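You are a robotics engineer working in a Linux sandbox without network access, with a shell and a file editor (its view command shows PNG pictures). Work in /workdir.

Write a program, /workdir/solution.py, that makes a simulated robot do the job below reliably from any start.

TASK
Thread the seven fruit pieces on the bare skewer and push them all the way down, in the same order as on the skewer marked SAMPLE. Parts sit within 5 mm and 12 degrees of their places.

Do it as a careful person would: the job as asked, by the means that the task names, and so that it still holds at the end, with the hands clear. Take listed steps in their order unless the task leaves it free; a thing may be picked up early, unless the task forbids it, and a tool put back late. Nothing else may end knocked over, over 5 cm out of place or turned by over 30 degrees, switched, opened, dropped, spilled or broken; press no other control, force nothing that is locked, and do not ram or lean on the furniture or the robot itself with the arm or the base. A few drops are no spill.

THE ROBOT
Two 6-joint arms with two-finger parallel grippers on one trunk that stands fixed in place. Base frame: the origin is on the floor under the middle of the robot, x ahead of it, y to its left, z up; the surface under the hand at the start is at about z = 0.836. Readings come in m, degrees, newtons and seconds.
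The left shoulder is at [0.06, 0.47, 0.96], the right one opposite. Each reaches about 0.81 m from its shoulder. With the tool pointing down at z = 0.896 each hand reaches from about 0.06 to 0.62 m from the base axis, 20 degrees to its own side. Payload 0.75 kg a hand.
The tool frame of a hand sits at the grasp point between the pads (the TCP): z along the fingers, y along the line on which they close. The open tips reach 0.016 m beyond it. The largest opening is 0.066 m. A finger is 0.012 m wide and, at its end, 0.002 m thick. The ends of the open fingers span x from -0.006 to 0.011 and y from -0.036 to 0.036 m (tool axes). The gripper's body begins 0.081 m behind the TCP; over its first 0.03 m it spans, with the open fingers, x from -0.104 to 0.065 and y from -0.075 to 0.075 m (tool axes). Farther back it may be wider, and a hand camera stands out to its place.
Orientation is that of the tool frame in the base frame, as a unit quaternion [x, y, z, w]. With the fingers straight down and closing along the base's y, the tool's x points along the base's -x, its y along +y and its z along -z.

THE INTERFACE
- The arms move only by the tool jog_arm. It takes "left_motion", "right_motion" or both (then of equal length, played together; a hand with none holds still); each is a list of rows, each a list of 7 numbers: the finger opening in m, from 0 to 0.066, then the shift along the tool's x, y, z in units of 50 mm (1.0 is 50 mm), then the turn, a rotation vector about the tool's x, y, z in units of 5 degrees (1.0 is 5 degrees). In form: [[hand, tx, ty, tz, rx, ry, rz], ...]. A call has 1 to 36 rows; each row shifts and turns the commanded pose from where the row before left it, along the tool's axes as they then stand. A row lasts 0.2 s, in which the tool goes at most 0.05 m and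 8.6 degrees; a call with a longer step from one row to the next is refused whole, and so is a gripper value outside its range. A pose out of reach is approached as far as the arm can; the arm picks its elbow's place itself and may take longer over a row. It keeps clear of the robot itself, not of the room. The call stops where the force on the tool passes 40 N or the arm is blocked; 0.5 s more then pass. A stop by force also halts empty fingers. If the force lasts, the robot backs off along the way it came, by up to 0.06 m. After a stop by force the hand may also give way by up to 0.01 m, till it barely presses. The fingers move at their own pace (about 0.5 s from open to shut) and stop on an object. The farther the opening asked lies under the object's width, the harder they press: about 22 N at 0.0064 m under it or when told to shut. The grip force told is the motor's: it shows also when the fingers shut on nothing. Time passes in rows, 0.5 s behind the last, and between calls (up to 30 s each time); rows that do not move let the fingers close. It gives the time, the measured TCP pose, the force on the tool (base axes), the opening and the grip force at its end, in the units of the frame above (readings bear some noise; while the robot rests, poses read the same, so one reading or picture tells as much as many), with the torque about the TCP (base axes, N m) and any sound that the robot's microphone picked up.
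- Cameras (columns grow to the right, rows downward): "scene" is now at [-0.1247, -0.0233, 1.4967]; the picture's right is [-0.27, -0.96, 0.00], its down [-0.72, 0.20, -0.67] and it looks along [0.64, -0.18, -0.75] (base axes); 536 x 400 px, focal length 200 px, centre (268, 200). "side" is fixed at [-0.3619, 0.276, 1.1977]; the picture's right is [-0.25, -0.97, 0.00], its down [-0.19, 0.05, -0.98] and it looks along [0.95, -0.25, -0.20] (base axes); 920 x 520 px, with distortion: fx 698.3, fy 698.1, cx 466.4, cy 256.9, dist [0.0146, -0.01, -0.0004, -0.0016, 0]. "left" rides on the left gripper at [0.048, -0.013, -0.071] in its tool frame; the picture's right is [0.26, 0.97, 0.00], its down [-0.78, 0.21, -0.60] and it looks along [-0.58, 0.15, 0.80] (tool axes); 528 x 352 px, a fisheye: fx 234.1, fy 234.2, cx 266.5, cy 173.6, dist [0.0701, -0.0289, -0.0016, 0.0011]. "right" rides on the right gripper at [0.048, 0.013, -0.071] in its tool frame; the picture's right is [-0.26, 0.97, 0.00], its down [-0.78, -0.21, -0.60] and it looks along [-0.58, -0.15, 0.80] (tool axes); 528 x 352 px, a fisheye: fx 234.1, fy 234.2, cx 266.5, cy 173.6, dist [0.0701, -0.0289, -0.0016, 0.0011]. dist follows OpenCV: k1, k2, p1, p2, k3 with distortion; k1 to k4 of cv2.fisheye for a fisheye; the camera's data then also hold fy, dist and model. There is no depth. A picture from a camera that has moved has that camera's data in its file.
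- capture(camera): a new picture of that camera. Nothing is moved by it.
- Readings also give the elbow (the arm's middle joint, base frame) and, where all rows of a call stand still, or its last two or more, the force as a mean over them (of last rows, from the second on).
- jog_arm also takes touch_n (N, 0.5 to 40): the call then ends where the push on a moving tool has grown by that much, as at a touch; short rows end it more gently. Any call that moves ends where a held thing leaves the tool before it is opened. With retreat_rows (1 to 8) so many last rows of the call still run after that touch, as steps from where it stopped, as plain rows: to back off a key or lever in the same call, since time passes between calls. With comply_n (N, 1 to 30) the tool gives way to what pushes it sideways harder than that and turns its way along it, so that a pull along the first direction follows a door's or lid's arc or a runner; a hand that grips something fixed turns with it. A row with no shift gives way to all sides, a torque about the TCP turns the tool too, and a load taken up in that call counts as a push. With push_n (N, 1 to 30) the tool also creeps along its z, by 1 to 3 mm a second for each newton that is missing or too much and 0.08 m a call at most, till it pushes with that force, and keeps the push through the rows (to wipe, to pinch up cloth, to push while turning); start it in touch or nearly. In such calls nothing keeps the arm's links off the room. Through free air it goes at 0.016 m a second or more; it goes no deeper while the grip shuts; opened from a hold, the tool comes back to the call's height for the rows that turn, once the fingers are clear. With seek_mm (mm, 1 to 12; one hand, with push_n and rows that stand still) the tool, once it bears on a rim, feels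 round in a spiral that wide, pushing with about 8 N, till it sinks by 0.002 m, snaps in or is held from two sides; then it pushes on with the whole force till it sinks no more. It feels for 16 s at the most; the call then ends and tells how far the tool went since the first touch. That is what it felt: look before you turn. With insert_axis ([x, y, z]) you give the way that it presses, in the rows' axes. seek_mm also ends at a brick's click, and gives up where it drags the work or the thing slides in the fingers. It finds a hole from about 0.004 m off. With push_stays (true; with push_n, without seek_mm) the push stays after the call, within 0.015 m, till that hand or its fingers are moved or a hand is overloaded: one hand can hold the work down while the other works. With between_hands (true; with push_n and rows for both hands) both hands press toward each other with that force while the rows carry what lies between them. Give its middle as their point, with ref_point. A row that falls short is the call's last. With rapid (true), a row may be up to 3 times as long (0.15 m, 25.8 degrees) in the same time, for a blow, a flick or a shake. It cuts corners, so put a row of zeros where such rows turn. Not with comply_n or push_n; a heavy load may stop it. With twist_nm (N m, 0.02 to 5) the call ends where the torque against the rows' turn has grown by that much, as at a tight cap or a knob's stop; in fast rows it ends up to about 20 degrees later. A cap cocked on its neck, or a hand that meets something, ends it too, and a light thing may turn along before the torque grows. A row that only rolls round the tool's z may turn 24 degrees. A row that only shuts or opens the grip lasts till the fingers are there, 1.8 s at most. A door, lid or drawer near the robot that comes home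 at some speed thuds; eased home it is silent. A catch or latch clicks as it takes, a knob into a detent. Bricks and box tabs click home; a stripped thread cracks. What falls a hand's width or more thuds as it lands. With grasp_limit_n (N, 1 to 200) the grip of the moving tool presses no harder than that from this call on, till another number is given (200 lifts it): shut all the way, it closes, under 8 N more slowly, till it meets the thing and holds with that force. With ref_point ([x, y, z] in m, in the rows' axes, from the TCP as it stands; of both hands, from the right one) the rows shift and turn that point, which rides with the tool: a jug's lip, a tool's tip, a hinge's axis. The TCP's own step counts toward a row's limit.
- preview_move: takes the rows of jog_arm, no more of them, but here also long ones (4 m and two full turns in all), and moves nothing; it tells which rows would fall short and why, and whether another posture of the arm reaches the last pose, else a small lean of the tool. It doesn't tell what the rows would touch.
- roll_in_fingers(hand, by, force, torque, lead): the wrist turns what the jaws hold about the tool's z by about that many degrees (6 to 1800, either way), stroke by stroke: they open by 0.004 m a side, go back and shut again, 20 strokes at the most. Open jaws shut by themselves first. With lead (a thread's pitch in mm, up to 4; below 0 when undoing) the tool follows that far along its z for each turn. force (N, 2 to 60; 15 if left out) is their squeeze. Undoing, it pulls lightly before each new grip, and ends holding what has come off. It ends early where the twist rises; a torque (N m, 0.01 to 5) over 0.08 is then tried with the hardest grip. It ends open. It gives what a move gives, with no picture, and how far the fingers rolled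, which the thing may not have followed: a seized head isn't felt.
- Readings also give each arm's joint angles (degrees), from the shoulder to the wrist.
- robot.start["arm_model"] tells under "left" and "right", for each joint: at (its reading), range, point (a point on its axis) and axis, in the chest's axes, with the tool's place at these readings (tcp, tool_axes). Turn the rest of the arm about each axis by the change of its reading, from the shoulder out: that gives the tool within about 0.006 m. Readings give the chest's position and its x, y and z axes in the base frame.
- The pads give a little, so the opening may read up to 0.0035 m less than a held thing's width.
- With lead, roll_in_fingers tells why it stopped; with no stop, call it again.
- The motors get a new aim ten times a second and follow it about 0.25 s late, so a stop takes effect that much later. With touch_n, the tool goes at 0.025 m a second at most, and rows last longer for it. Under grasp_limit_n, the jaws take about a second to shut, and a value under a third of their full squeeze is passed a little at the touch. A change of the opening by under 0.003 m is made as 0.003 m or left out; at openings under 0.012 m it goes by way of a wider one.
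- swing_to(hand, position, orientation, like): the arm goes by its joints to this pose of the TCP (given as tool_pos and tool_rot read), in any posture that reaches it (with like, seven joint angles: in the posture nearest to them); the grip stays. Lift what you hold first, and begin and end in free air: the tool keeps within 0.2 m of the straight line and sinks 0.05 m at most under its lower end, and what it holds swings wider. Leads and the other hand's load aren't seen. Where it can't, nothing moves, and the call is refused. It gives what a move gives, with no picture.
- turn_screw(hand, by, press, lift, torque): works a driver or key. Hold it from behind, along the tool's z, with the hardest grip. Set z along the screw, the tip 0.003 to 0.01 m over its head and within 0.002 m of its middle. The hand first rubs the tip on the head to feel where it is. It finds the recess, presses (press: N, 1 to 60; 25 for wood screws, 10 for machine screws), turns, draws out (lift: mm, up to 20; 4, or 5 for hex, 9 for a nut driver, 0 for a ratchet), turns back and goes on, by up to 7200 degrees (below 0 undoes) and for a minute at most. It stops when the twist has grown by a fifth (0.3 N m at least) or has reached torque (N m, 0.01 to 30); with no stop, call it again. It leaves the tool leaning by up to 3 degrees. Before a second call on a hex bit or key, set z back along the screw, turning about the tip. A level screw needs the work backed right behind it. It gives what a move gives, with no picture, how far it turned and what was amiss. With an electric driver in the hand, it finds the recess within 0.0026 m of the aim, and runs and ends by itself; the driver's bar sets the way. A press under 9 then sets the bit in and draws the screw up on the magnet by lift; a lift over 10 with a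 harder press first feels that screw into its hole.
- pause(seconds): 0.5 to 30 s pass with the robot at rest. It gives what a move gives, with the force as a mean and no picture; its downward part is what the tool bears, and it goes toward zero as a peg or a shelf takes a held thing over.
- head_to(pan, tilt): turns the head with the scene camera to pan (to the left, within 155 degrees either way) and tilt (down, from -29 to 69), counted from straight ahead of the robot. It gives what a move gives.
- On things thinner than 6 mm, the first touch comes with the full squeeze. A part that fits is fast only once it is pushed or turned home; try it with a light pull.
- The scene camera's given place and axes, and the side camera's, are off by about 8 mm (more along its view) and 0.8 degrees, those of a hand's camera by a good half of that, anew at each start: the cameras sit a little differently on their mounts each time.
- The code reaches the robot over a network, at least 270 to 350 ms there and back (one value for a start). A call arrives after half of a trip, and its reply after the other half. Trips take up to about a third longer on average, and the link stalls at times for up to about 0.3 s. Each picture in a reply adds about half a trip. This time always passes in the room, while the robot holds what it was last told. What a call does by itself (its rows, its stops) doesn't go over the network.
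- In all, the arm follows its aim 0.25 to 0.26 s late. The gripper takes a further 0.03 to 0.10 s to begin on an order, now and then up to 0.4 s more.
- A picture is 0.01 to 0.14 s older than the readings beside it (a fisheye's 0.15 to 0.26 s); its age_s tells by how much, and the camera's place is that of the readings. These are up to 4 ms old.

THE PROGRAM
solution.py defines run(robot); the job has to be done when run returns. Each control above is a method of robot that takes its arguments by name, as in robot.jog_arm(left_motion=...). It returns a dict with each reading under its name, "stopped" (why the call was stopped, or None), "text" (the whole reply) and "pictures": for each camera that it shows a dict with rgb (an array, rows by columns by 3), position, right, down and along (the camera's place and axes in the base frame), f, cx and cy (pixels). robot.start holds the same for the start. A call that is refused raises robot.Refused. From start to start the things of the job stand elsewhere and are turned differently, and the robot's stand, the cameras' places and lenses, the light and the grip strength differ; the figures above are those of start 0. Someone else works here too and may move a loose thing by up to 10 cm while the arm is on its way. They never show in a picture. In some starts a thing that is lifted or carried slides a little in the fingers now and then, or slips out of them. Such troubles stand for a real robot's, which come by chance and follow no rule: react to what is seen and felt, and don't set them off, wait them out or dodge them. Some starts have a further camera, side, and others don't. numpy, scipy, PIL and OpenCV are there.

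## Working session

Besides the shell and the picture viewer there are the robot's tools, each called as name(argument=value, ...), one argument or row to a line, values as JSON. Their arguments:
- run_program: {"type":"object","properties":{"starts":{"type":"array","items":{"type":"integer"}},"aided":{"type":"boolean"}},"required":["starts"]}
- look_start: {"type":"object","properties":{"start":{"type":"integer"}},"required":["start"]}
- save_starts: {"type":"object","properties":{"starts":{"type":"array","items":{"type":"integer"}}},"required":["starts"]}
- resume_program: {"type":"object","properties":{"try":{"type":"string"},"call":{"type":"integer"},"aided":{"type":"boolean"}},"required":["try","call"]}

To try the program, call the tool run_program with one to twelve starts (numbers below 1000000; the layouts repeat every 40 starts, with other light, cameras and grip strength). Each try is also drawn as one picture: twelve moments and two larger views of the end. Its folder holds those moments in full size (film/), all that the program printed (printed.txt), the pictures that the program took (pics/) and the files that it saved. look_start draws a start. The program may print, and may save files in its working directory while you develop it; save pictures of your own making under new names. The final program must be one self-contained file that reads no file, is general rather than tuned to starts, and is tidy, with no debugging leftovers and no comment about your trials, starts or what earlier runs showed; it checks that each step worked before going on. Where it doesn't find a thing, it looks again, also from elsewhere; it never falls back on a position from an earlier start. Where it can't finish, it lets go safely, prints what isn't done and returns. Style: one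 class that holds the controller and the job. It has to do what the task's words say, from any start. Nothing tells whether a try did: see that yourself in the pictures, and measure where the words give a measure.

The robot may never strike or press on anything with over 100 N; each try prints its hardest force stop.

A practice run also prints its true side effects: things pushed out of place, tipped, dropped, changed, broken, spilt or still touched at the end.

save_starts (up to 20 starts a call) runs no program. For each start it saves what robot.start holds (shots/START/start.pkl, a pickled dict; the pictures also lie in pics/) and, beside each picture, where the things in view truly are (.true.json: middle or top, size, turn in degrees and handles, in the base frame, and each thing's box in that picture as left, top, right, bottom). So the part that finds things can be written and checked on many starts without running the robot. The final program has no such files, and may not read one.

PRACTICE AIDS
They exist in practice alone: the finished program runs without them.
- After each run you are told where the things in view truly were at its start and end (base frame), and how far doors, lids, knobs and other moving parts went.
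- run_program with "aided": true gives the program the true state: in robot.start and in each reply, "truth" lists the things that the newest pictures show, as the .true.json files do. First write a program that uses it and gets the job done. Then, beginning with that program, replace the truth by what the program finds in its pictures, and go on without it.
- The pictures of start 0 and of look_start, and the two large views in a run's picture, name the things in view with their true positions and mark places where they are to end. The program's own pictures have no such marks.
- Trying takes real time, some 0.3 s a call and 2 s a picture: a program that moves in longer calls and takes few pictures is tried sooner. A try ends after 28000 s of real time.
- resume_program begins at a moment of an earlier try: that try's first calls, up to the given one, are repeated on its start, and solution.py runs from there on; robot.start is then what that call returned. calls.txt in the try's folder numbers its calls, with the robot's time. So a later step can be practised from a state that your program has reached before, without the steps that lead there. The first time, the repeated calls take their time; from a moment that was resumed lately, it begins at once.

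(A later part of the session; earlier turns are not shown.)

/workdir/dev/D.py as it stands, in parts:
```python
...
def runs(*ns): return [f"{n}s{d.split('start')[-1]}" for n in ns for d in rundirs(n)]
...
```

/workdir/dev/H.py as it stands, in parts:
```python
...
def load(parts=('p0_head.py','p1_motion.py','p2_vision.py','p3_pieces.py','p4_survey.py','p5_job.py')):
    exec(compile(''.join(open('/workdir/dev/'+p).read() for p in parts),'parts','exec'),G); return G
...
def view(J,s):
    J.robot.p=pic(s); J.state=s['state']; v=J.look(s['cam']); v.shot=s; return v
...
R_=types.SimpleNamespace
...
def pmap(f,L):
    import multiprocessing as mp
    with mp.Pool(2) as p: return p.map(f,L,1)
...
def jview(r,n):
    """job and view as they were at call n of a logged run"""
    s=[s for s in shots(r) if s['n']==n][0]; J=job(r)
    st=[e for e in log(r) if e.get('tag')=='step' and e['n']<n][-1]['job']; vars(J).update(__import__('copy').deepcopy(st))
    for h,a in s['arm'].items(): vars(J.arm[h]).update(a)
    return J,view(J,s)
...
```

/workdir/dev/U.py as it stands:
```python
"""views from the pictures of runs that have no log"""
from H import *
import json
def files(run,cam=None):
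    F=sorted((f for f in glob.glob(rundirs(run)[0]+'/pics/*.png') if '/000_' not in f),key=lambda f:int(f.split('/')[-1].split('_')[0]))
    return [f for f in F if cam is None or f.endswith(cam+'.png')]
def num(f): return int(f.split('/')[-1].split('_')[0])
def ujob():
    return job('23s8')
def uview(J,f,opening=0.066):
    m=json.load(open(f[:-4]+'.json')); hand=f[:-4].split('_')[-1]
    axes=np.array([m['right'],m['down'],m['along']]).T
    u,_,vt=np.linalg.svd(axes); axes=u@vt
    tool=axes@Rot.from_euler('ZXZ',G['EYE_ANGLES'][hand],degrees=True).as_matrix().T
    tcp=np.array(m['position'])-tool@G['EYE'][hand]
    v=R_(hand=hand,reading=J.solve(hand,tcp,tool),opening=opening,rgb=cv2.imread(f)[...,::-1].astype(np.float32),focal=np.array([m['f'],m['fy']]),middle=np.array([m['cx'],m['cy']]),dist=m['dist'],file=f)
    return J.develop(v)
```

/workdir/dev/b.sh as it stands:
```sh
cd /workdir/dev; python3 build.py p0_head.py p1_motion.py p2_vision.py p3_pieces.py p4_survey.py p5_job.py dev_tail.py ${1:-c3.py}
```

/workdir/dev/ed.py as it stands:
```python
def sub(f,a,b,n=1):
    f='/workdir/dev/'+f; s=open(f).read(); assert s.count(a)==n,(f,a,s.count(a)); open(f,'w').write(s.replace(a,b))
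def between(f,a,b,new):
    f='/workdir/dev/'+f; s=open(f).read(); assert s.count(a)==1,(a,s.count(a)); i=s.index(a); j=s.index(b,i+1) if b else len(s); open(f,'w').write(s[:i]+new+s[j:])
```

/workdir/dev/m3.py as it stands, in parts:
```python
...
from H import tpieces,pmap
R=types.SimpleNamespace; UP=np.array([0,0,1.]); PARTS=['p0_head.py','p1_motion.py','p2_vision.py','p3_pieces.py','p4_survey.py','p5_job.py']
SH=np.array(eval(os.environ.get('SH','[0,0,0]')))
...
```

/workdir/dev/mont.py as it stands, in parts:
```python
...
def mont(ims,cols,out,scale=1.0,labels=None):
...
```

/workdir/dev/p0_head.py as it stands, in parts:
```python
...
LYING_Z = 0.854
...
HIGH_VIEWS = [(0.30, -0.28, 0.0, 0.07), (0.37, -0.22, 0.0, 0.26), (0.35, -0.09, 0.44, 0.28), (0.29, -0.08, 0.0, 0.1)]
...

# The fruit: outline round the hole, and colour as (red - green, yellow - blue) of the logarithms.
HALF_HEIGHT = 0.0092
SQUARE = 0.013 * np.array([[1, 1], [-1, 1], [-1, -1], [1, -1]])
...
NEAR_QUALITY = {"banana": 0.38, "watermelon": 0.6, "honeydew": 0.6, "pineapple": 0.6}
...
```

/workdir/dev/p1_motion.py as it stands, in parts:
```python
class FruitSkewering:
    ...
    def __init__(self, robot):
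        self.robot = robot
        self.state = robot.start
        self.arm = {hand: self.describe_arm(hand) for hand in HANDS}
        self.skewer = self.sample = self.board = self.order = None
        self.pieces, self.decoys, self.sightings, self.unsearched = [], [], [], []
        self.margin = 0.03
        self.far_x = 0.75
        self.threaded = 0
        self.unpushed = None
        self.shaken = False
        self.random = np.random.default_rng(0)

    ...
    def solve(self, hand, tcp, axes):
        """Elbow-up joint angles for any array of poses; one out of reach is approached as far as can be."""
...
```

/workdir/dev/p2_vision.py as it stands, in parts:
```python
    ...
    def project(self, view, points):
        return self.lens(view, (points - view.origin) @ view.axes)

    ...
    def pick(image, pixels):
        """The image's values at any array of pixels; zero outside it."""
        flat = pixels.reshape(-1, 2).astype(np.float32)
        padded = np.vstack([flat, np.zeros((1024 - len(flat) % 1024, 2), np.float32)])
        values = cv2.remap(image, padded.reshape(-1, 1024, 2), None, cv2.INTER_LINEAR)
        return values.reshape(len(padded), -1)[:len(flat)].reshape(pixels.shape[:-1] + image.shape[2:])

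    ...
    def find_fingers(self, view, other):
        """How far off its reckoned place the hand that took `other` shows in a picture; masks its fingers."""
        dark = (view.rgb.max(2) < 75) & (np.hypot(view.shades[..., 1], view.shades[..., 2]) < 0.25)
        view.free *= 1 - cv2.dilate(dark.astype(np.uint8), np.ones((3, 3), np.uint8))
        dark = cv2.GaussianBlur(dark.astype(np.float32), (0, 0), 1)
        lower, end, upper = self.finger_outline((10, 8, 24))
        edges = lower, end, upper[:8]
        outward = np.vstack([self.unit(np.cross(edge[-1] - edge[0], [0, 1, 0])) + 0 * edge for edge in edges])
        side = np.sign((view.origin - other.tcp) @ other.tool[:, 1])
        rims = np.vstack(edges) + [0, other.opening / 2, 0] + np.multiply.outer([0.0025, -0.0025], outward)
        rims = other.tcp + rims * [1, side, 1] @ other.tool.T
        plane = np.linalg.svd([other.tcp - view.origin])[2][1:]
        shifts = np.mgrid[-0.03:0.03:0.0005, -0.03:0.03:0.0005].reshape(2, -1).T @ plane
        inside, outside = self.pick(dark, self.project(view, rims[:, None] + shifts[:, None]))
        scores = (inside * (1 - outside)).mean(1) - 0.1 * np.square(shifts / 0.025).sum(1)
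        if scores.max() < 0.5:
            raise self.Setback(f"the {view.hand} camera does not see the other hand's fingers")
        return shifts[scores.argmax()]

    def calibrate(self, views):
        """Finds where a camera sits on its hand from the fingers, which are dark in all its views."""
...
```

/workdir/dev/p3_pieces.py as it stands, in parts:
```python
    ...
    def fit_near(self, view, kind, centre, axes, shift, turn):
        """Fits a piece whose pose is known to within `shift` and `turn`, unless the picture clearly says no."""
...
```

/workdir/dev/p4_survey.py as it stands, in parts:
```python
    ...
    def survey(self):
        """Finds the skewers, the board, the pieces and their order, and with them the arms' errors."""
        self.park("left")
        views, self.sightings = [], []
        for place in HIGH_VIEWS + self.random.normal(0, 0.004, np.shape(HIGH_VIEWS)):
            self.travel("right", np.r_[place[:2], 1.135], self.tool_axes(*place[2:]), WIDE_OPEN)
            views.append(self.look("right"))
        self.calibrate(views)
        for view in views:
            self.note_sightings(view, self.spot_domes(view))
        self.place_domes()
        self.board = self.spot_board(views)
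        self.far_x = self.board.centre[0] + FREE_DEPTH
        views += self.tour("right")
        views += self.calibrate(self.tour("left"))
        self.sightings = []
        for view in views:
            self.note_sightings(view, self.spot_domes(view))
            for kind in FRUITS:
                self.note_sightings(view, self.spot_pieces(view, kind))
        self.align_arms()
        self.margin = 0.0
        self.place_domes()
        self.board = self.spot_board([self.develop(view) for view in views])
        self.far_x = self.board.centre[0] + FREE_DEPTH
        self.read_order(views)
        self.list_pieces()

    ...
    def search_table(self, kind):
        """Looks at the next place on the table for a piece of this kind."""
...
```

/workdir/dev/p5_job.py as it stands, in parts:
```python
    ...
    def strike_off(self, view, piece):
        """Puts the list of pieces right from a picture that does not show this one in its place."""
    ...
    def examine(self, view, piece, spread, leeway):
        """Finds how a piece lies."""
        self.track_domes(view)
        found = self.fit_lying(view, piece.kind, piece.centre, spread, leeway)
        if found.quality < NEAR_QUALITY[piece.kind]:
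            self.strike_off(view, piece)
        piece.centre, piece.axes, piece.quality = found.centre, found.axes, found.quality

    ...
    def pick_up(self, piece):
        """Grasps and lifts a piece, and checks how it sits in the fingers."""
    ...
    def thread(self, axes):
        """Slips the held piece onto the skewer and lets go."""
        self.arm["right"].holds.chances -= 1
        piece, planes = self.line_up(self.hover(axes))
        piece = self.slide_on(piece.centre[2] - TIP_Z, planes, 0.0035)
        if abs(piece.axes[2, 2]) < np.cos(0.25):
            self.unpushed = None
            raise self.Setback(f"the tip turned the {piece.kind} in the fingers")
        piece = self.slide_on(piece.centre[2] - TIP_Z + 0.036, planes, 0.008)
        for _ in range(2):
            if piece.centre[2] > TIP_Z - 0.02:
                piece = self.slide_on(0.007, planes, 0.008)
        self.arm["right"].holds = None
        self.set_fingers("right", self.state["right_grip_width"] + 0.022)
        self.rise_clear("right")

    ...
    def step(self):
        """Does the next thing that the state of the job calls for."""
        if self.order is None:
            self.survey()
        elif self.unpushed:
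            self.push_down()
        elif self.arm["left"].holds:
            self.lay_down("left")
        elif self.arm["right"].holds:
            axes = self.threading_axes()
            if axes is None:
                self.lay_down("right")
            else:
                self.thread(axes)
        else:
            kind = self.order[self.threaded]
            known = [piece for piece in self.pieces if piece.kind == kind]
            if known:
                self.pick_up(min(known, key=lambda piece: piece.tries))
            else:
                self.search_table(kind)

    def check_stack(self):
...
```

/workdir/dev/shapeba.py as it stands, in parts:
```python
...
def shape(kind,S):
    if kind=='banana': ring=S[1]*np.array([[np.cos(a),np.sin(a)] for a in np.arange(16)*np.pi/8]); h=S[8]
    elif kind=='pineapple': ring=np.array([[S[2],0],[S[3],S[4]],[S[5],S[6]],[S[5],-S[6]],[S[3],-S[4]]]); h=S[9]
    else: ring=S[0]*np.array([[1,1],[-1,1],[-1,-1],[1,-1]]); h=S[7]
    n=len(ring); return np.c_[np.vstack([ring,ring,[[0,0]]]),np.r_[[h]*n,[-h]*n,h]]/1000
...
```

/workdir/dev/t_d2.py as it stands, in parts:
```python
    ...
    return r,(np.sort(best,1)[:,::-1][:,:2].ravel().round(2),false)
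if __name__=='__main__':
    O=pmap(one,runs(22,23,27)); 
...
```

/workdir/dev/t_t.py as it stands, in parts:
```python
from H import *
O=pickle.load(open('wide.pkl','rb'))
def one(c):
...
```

View /workdir/v.png

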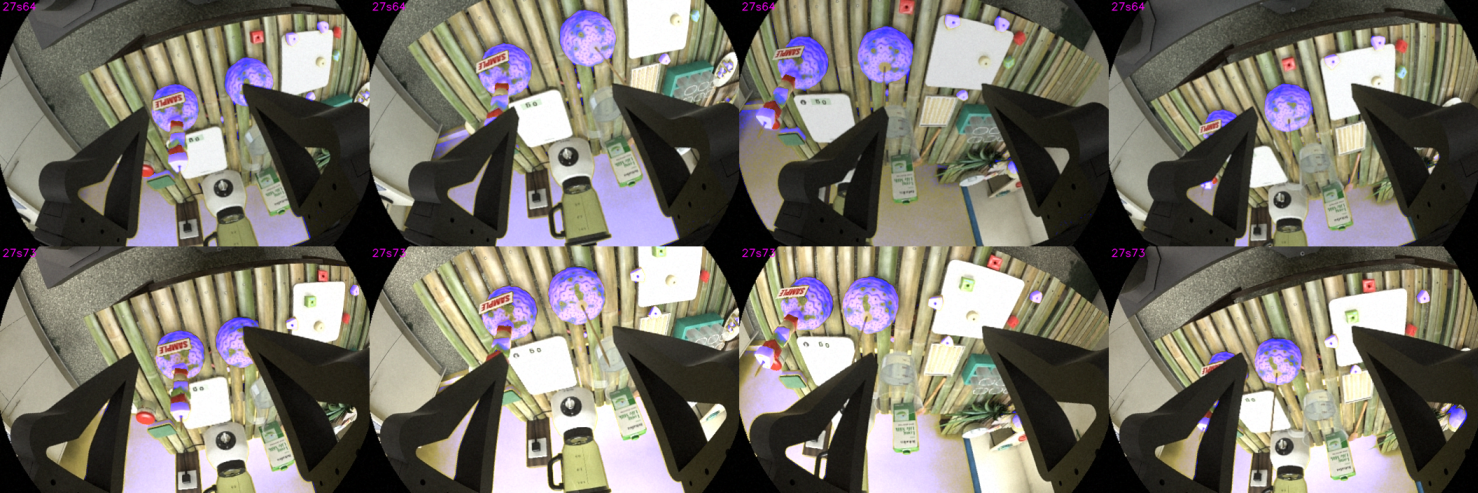

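```bash
cd /workdir/dev; python3 - <<'EOF'
from U import *
ims=[];lab=[]
F={num(f):f for f in files('27s63')}
N=[n for n in sorted(F) if n>1315]
print(N)
for n in N[4:16]:
    ims.append(cv2.imread(F[n])[...,::-1].copy()); m=json.load(open(F[n][:-4]+'.json')); lab.append(f"{n}{F[n][-9:-4]} {np.round(m['position'],2)}")
mont(ims,4,'/workdir/v.png',0.8,lab)
EOF
```

```text
[1318, 1320, 1323, 1325, 1339, 1341, 1343, 1346, 1348, 1350, 1352, 1355, 1358, 1361, 1364, 1366, 1368, 1370, 1374, 1377, 1379, 1381, 1384, 1387, 1389, 1391, 1393, 1395, 1397, 1399, 1401, 1403, 1405, 1407, 1409, 1411, 1413, 1415, 1417, 1419, 1421, 1423, 1425, 1427, 1429, 1431, 1433, 1435, 1437, 1439, 1442, 1444]
```

View /workdir/v.png

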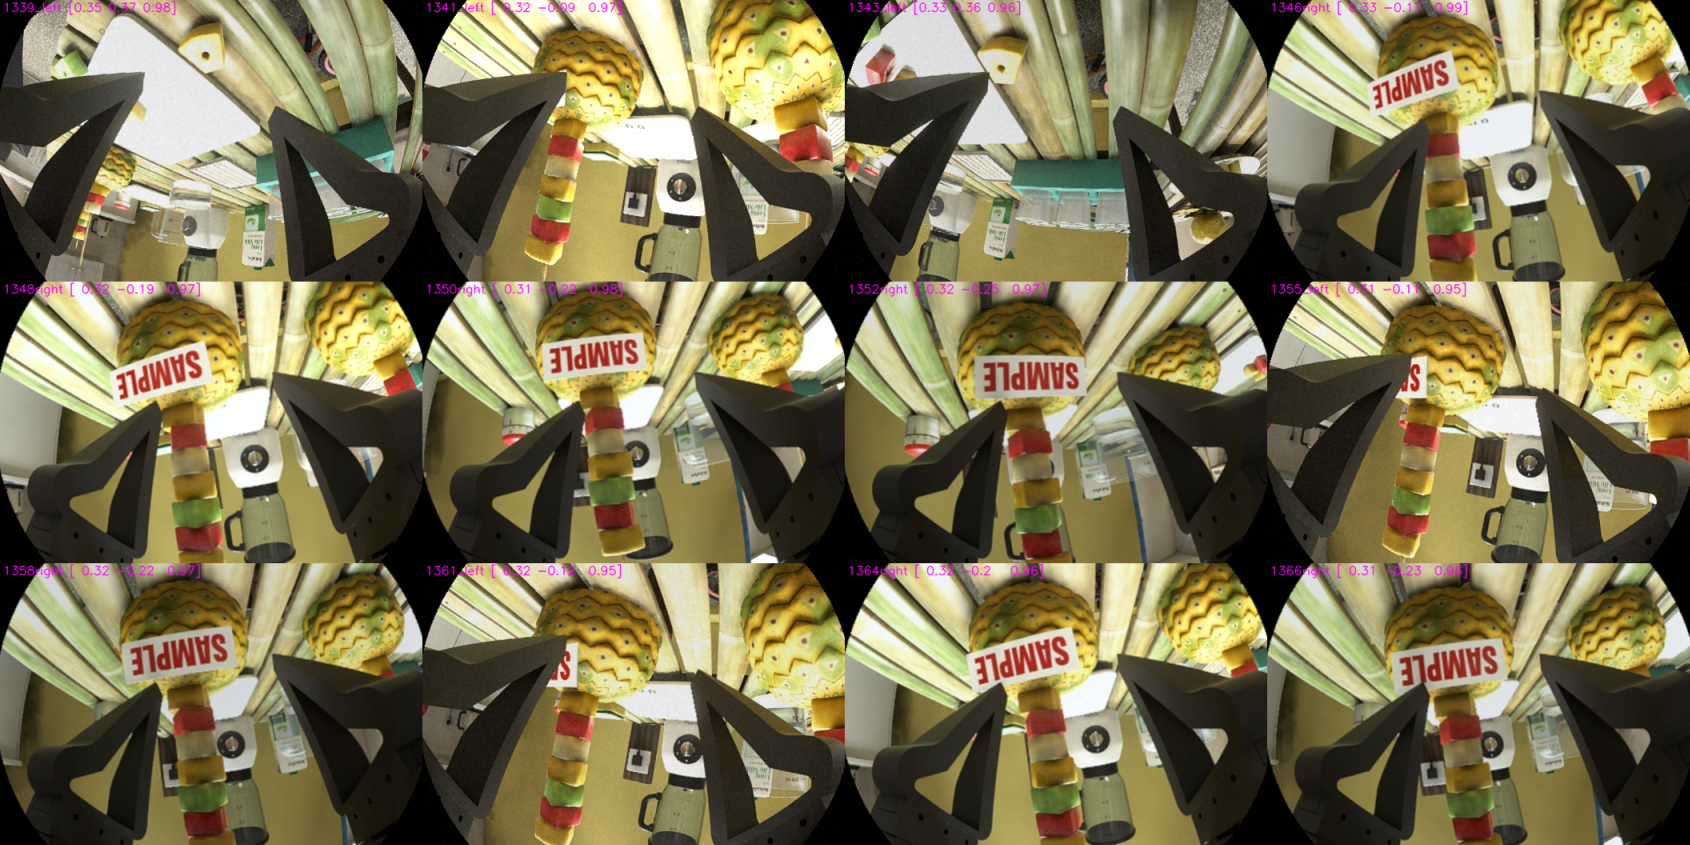

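```bash
cd /workdir/dev; python3 - <<'EOF'
from U import *
ims=[];lab=[]
F={num(f):f for f in files('27s66')}
P={n:np.array(json.load(open(F[n][:-4]+'.json'))['position']) for n in F}
print([(n,F[n][-9:-8],P[n].round(2).tolist()) for n in sorted(F) if n>300 and P[n][2]<.98][:40])
T=json.load(open('/workdir/shots/66/pics/000_scene.true.json'))['things']
for t in T: print(t['name'],t['centre'],t['yaw'],t['tilt'])
EOF
```

```text
[(322, 'r', [0.45, -0.02, 0.97]), (325, '_', [0.47, 0.07, 0.92]), (328, '_', [0.46, 0.07, 0.89]), (331, '_', [0.46, 0.07, 0.93]), (340, 'r', [0.42, -0.02, 0.98]), (342, 'r', [0.38, 0.0, 0.92]), (347, 'r', [0.37, -0.04, 0.95]), (351, 'r', [0.37, -0.05, 0.92]), (353, 'r', [0.37, -0.05, 0.92]), (356, 'r', [0.37, -0.05, 0.96]), (402, 'r', [0.28, -0.06, 0.97]), (404, 'r', [0.32, 0.08, 0.96]), (406, 'r', [0.32, 0.07, 0.94]), (409, 'r', [0.3, -0.06, 0.97]), (412, 'r', [0.31, -0.07, 0.91]), (415, 'r', [0.31, 0.07, 0.96]), (417, 'r', [0.33, 0.07, 0.94]), (420, 'r', [0.3, -0.06, 0.97]), (422, 'r', [0.31, 0.08, 0.96]), (424, 'r', [0.32, 0.07, 0.94]), (428, 'r', [0.28, -0.05, 0.97]), (430, 'r', [0.31, 0.08, 0.96]), (432, 'r', [0.32, 0.07, 0.94]), (435, 'r', [0.26, -0.05, 0.97]), (437, 'r', [0.33, 0.07, 0.96]), (439, 'r', [0.31, 0.08, 0.93]), (442, 'r', [0.26, -0.04, 0.98]), (552, 'r', [0.36, -0.43, 0.97]), (712, 'r', [0.34, -0.25, 0.97]), (714, 'r', [0.37, -0.43, 0.98])]
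pineapple half with the bare skewer [0.44, -0.13, 0.955] -90.0 0
pineapple wedge [0.407, 0.227, 0.85] 104.0 0
watermelon cube [0.501, 0.162, 0.858] 117.0 0
banana slice [0.387, 0.098, 0.858] 145.0 0
pineapple wedge [0.323, 0.114, 0.852] -46.0 38
honeydew cube [0.546, 0.024, 0.852] 131.0 37
watermelon cube [0.302, 0.028, 0.847] 90.0 28
pineapple wedge [0.364, -0.033, 0.855] -79.0 23
small white fruit board [0.43, 0.075, 0.844] -90.0 0
ice lolly mould [0.617, 0.155, 0.888] -90.0 0
ice lolly mould [0.617, 0.215, 0.888] -90.0 0
ice lolly mould [0.617, 0.275, 0.888] -90.0 0
sample fruit skewer [0.452, -0.333, 0.955] -91.0 0
lolly mould stand [0.64, 0.215, 0.863] -90.0 0
ice lolly mould [0.663, 0.155, 0.888] -90.0 0
ice lolly mould [0.663, 0.215, 0.888] -90.0 0
```

```bash
cd /workdir/dev; python3 - <<'EOF'
from U import *
ims=[];lab=[]
F={num(f):f for f in files('27s66')}
for n in (402,404,406,409,412,415,417,424,432,437,439,442):
    ims.append(cv2.imread(F[n])[...,::-1].copy()); m=json.load(open(F[n][:-4]+'.json')); lab.append(f"{n}{F[n][-9:-4]} {np.round(m['position'],3)}")
mont(ims,4,'/workdir/v.png',0.8,lab)
EOF
```

```text
(no output)
```

View /workdir/v.png

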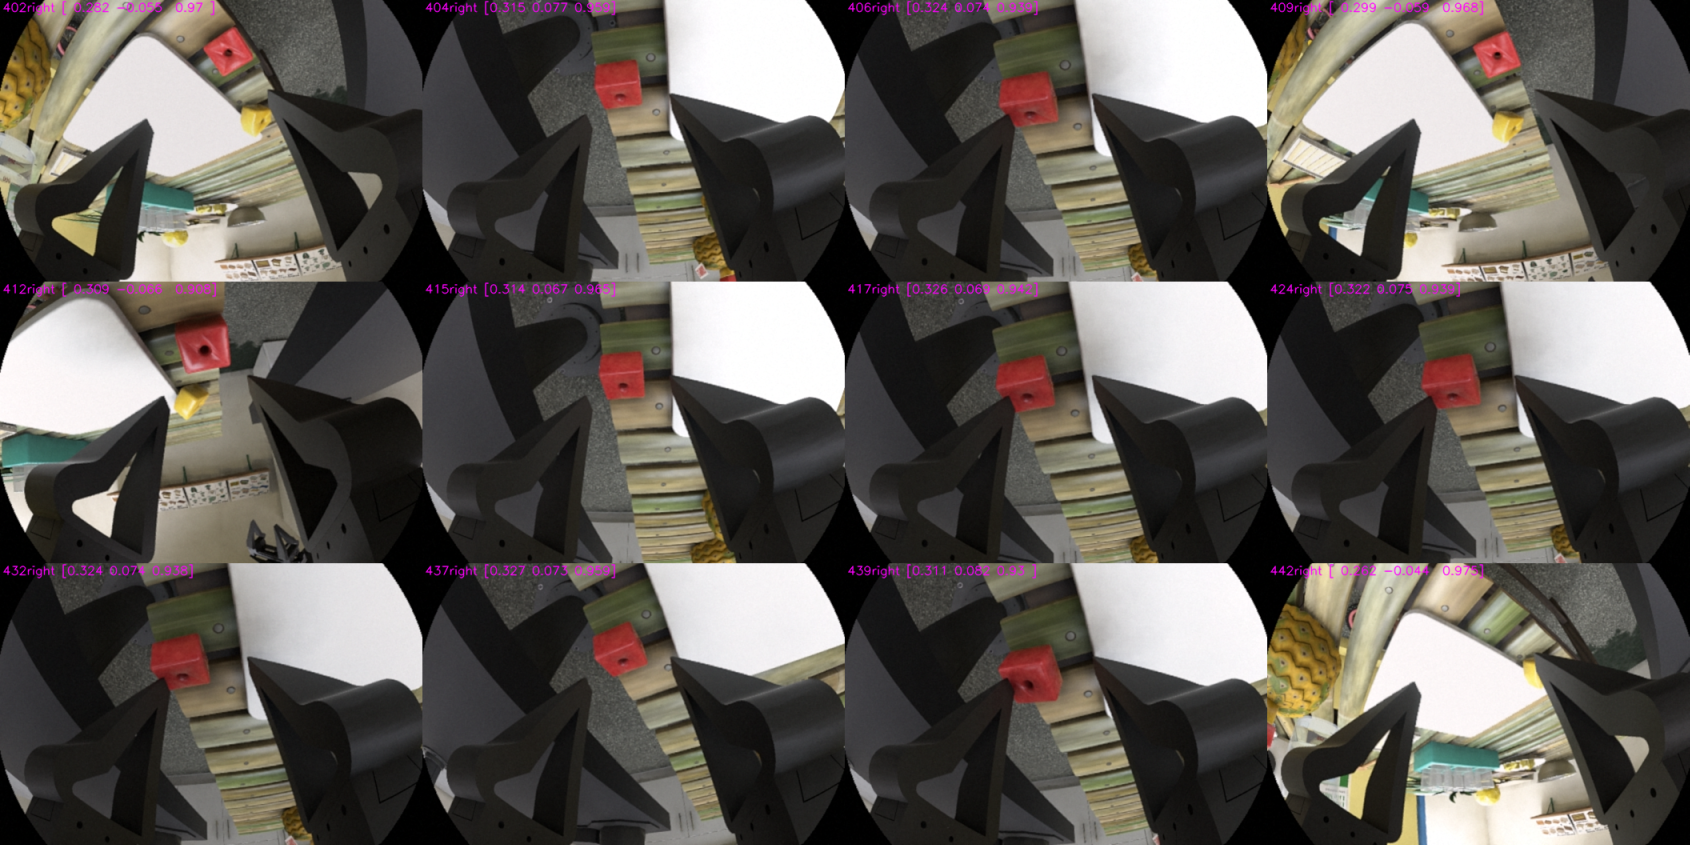

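```bash
cd /workdir/dev; cat > t_t2.py <<'EOF'
from U import *
import inspect
src=''.join(open('/workdir/dev/'+p).read() for p in ('p0_head.py','p1_motion.py','p2_vision.py','p3_pieces.py','p4_survey.py','p5_job.py'))
src=src.replace("        if scores.max() < 0.5:\n","        self.fq=scores.max(); self.fi=np.unravel_index(scores.argmax(),scores.shape)[1:]\n        if 0:\n")
exec(compile(src,'parts','exec'),G)
O=pickle.load(open('wide.pkl','rb'))
def one(c):
    J,v=jview(c['r'],c['n']); p=c['right']['fit']
    other=R_(tcp=c['right']['tcp'],tool=c['right']['tool'],opening=v.shot['state']['right_grip_width'])
    s=J.find_fingers(v,other)
    f=J.fit_near(v,p.kind,p.centre+s,p.axes,.002,.03); n=c['normals']
    def err(ce):
        ds=np.linalg.solve([x[:2] for x in n],[0,-n[1]@(ce-c['left'].centre)]); return (c['shift'][:2]+ds-c['true'])*1e3
    return dict(r=c['r'],n=c['n'],q=J.fq,i=J.fi,fq=f.quality,e2=np.linalg.norm(err(p.centre+s)),e3=np.linalg.norm(err(f.centre)))
def two(r):
    F={num(f):f for f in files(r)}; N=sorted(F)
    pairs=[(a,b) for a,b in zip(N,N[1:]) if b==a+1 and 'right' in F[a] and 'left' in F[b]]
    if not pairs: return r,[1]
    J=ujob(); J.calibrate([uview(J,f) for f in files(r,'left')[:7]]); Q=[]
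    for a,b in pairs:
        J.find_fingers(uview(J,F[b]),uview(J,F[a],0.026)); Q.append(J.fq)
    return r,Q
if __name__=='__main__':
    R=pmap(one,O)
    for k in ('e2','e3','q','fq'): print(k,np.percentile([o[k] for o in R],[0,5,50,95,99,100]))
    import collections; print(collections.Counter(tuple(map(int,o['i'])) for o in R))
    print([(o['r'],o['n'],round(o['e3'],1)) for o in R if o['e3']>3.5])
    for r,Q in pmap(two,runs(27)): print(r,np.percentile(Q,[0,10,50]).round(2),end='; ')
EOF
python3 t_t2.py; echo
python3 - <<'EOF'
from ed import *
sub('p2_vision.py','''        dark = (view.rgb.max(2) < 75) & (np.hypot(view.shades[..., 1], view.shades[..., 2]) < 0.25)
        view.free *= 1 - cv2.dilate(dark.astype(np.uint8), np.ones((3, 3), np.uint8))
        dark = cv2.GaussianBlur(dark.astype(np.float32), (0, 0), 1)
''','''        brightness, colour = view.rgb.max(2), np.hypot(view.shades[..., 1], view.shades[..., 2])
        masks = np.dstack([(brightness < most) & (colour < tinge) for most, tinge in FINGER_SHADES]).astype(np.float32)
''')
sub('p2_vision.py','''        inside, outside = self.pick(dark, self.project(view, rims[:, None] + shifts[:, None]))
        scores = (inside * (1 - outside)).mean(1) - 0.1 * np.square(shifts / 0.025).sum(1)
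''','''        pixels = self.project(view, rims[:, None] + shifts[:, None])
        inside, outside = self.pick(cv2.GaussianBlur(masks, (0, 0), 1), pixels)
        scores = (inside * (1 - outside)).mean(1) - 0.1 * np.square(shifts / 0.025).sum(1, keepdims=True)
''')
sub('p2_vision.py','''        return shifts[scores.argmax()]
''','''        shift, shade = np.unravel_index(scores.argmax(), scores.shape)
        view.free *= 1 - cv2.dilate(masks[..., shade], np.ones((3, 3), np.uint8))
        return shifts[shift]
''')
sub('p0_head.py','''
# The fruit: outline''','''
# How bright and how coloured the black fingers can look, in one light or another.
FINGER_SHADES = [(50, 0.3), (70, 0.25), (75, 0.45), (105, 0.3)]

# The fruit: outline''')
EOF
python3 t_t2.py
```

```text
e2 [0.012 0.358 1.668 3.922 4.504 5.122]
e3 [0.056 0.231 1.024 2.38  3.006 3.688]
q [0.697 0.865 0.952 0.981 0.985 0.988]
fq [0.506 0.54  0.724 0.951 0.973 1.007]
Counter({(): 278})
[('22s20', 361, np.float64(3.7)), ('22s20', 364, np.float64(3.6))]
27s62 [0.69 0.73 0.89]; 27s63 [0.29 0.35 0.44]; 27s64 [0.61 0.77 0.91]; 27s66 [0.86 0.86 0.89]; 27s67 [0.88 0.89 0.94]; 27s68 [1. 1. 1.]; 27s70 [0.85 0.92 0.95]; 27s73 [0.62 0.69 0.88]; 27s74 [0.61 0.68 0.81]; 27s76 [0.5  0.55 0.71]; 27s77 [0.77 0.82 0.89]; 
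e2 [0.011 0.455 1.832 4.469 5.266 5.531]
e3 [0.037 0.214 1.041 2.395 3.073 3.714]
q [0.81  0.893 0.964 0.988 0.991 0.992]
fq [0.466 0.513 0.702 0.933 0.97  1.007]
Counter({(2,): 118, (1,): 66, (3,): 51, (0,): 43})
[('22s20', 361, np.float64(3.7)), ('22s20', 364, np.float64(3.7))]
27s62 [0.87 0.88 0.94]; 27s63 [0.85 0.91 0.95]; 27s64 [0.77 0.82 0.92]; 27s66 [0.89 0.9  0.92]; 27s67 [0.91 0.92 0.97]; 27s68 [1. 1. 1.]; 27s70 [0.87 0.94 0.97]; 27s73 [0.89 0.91 0.95]; 27s74 [0.79 0.85 0.9 ]; 27s76 [0.78 0.84 0.9 ]; 27s77 [0.83 0.87 0.9 ]; 
```

```bash
cd /workdir/dev; python3 - <<'EOF'
from ed import *
sub('p5_job.py','''        if found.quality < NEAR_QUALITY[piece.kind]:
            self.strike_off(view, piece)
        piece.centre''','''        if found.quality < NEAR_QUALITY[piece.kind] or abs(found.centre[2] - LYING_Z) > 0.025:
            self.strike_off(view, piece)
        piece.centre''')
sub('p5_job.py','''            known = [piece for piece in self.pieces if piece.kind == kind]
            if known:
                self.pick_up(min(known, key=lambda piece: piece.tries))
            else:
                self.search_table(kind)
''','''            known = sorted((piece for piece in self.pieces if piece.kind == kind), key=lambda piece: piece.tries)
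            if known and known[0].tries < self.random.integers(4, 12):
                self.pick_up(known[0])
            else:
                self.search_table(kind)
''')
sub('p4_survey.py','''        for place in HIGH_VIEWS + self.random.normal(0, 0.004, np.shape(HIGH_VIEWS)):
''','''        changes = min(self.surveys, 3) * self.random.uniform(-1, 1, np.shape(HIGH_VIEWS)) * [0.015, 0.03, 0.1, 0.04]
        self.surveys += 1
        for place in HIGH_VIEWS + changes:
''')
sub('p0_head.py','''        self.threaded = 0
''','''        self.surveys = self.threaded = 0
''')
EOF
sh b.sh; python3 - <<'EOF'
import pickle
R=pickle.load(open('/workdir/dev/lights.pkl','rb'))
print([(r[0],r[1][0],int(r[5])) for r in sorted(R,key=lambda r:r[5])[:8]])
print([(r[0],r[1][0],int(r[2])) for r in sorted(R,key=lambda r:-r[2])[:8]])
import cv2,numpy as np
S=[]
for r in R:
    im=cv2.imread(f'/workdir/shots/{r[0]}/pics/000_{r[1]}.png').astype('f4').mean(2)
    a=cv2.GaussianBlur(im,(0,0),.8);b=cv2.GaussianBlur(im,(0,0),2.5)
    fin=im[262:292,440:470] if r[1]=='right' else im[262:292,60:90]
    S.append((r[0],r[1][0],round(float(np.abs(im-a)[60:200,150:380].mean()/np.abs(a-b)[60:200,150:380].mean()),2),round(float(np.median(np.abs(fin-cv2.blur(fin,(5,5))))),2)))
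print(sorted(S,key=lambda s:s[2])[:8],sorted(S,key=lambda s:s[2])[100]); print(sorted(S,key=lambda s:-s[3])[:8])
EOF
```

```text
[(1048, 'l', 60), (76, 'l', 75), (1031, 'l', 77), (28, 'l', 78), (18, 'l', 78), (1047, 'l', 80), (1041, 'l', 80), (1041, 'r', 82)]
[(1010, 'l', 52), (1005, 'l', 51), (1034, 'l', 48), (19, 'l', 46), (8, 'l', 45), (1025, 'l', 45), (1013, 'l', 44), (23, 'r', 44)]
[(1016, 'l', 0.24, 0.44), (1027, 'l', 0.25, 0.44), (1038, 'l', 0.26, 0.59), (27, 'l', 0.26, 0.85), (1005, 'r', 0.26, 1.17), (1051, 'r', 0.26, 0.57), (33, 'r', 0.26, 0.87), (1052, 'r', 0.26, 1.05)] (1000, 'r', 0.35, 0.72)
[(1019, 'r', 0.41, 1.88), (10, 'r', 0.5, 1.81), (1024, 'r', 0.46, 1.8), (1020, 'r', 0.32, 1.79), (25, 'r', 0.4, 1.75), (24, 'r', 0.38, 1.74), (1022, 'l', 0.4, 1.73), (16, 'r', 0.36, 1.72)]Traceback (most recent call last):
  File "<stdin>", line 23, in <module>
  File "/workdir/dev/ed.py", line 2, in sub
    f='/workdir/dev/'+f; s=open(f).read(); assert s.count(a)==n,(f,a,s.count(a)); open(f,'w').write(s.replace(a,b))
                                                  ^^^^^^^^^^^^^
AssertionError: ('/workdir/dev/p0_head.py', '        self.threaded = 0\n', 0)
```

```bash
cd /workdir/dev; grep -n "self.threaded = 0" p?_*.py; sed -i 's/^        self.threaded = 0$/        self.surveys = self.threaded = 0/' p1_motion.py; grep -n "surveys" p?_*.py; sh b.sh; python3 -c "
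import ast;ast.parse(open('/workdir/solution.py').read())"
```

```text
p1_motion.py:17:        self.threaded = 0
p1_old.py:17:        self.threaded = 0
p1_motion.py:17:        self.surveys = self.threaded = 0
p4_survey.py:122:        changes = min(self.surveys, 3) * self.random.uniform(-1, 1, np.shape(HIGH_VIEWS)) * [0.015, 0.03, 0.1, 0.04]
p4_survey.py:123:        self.surveys += 1
```

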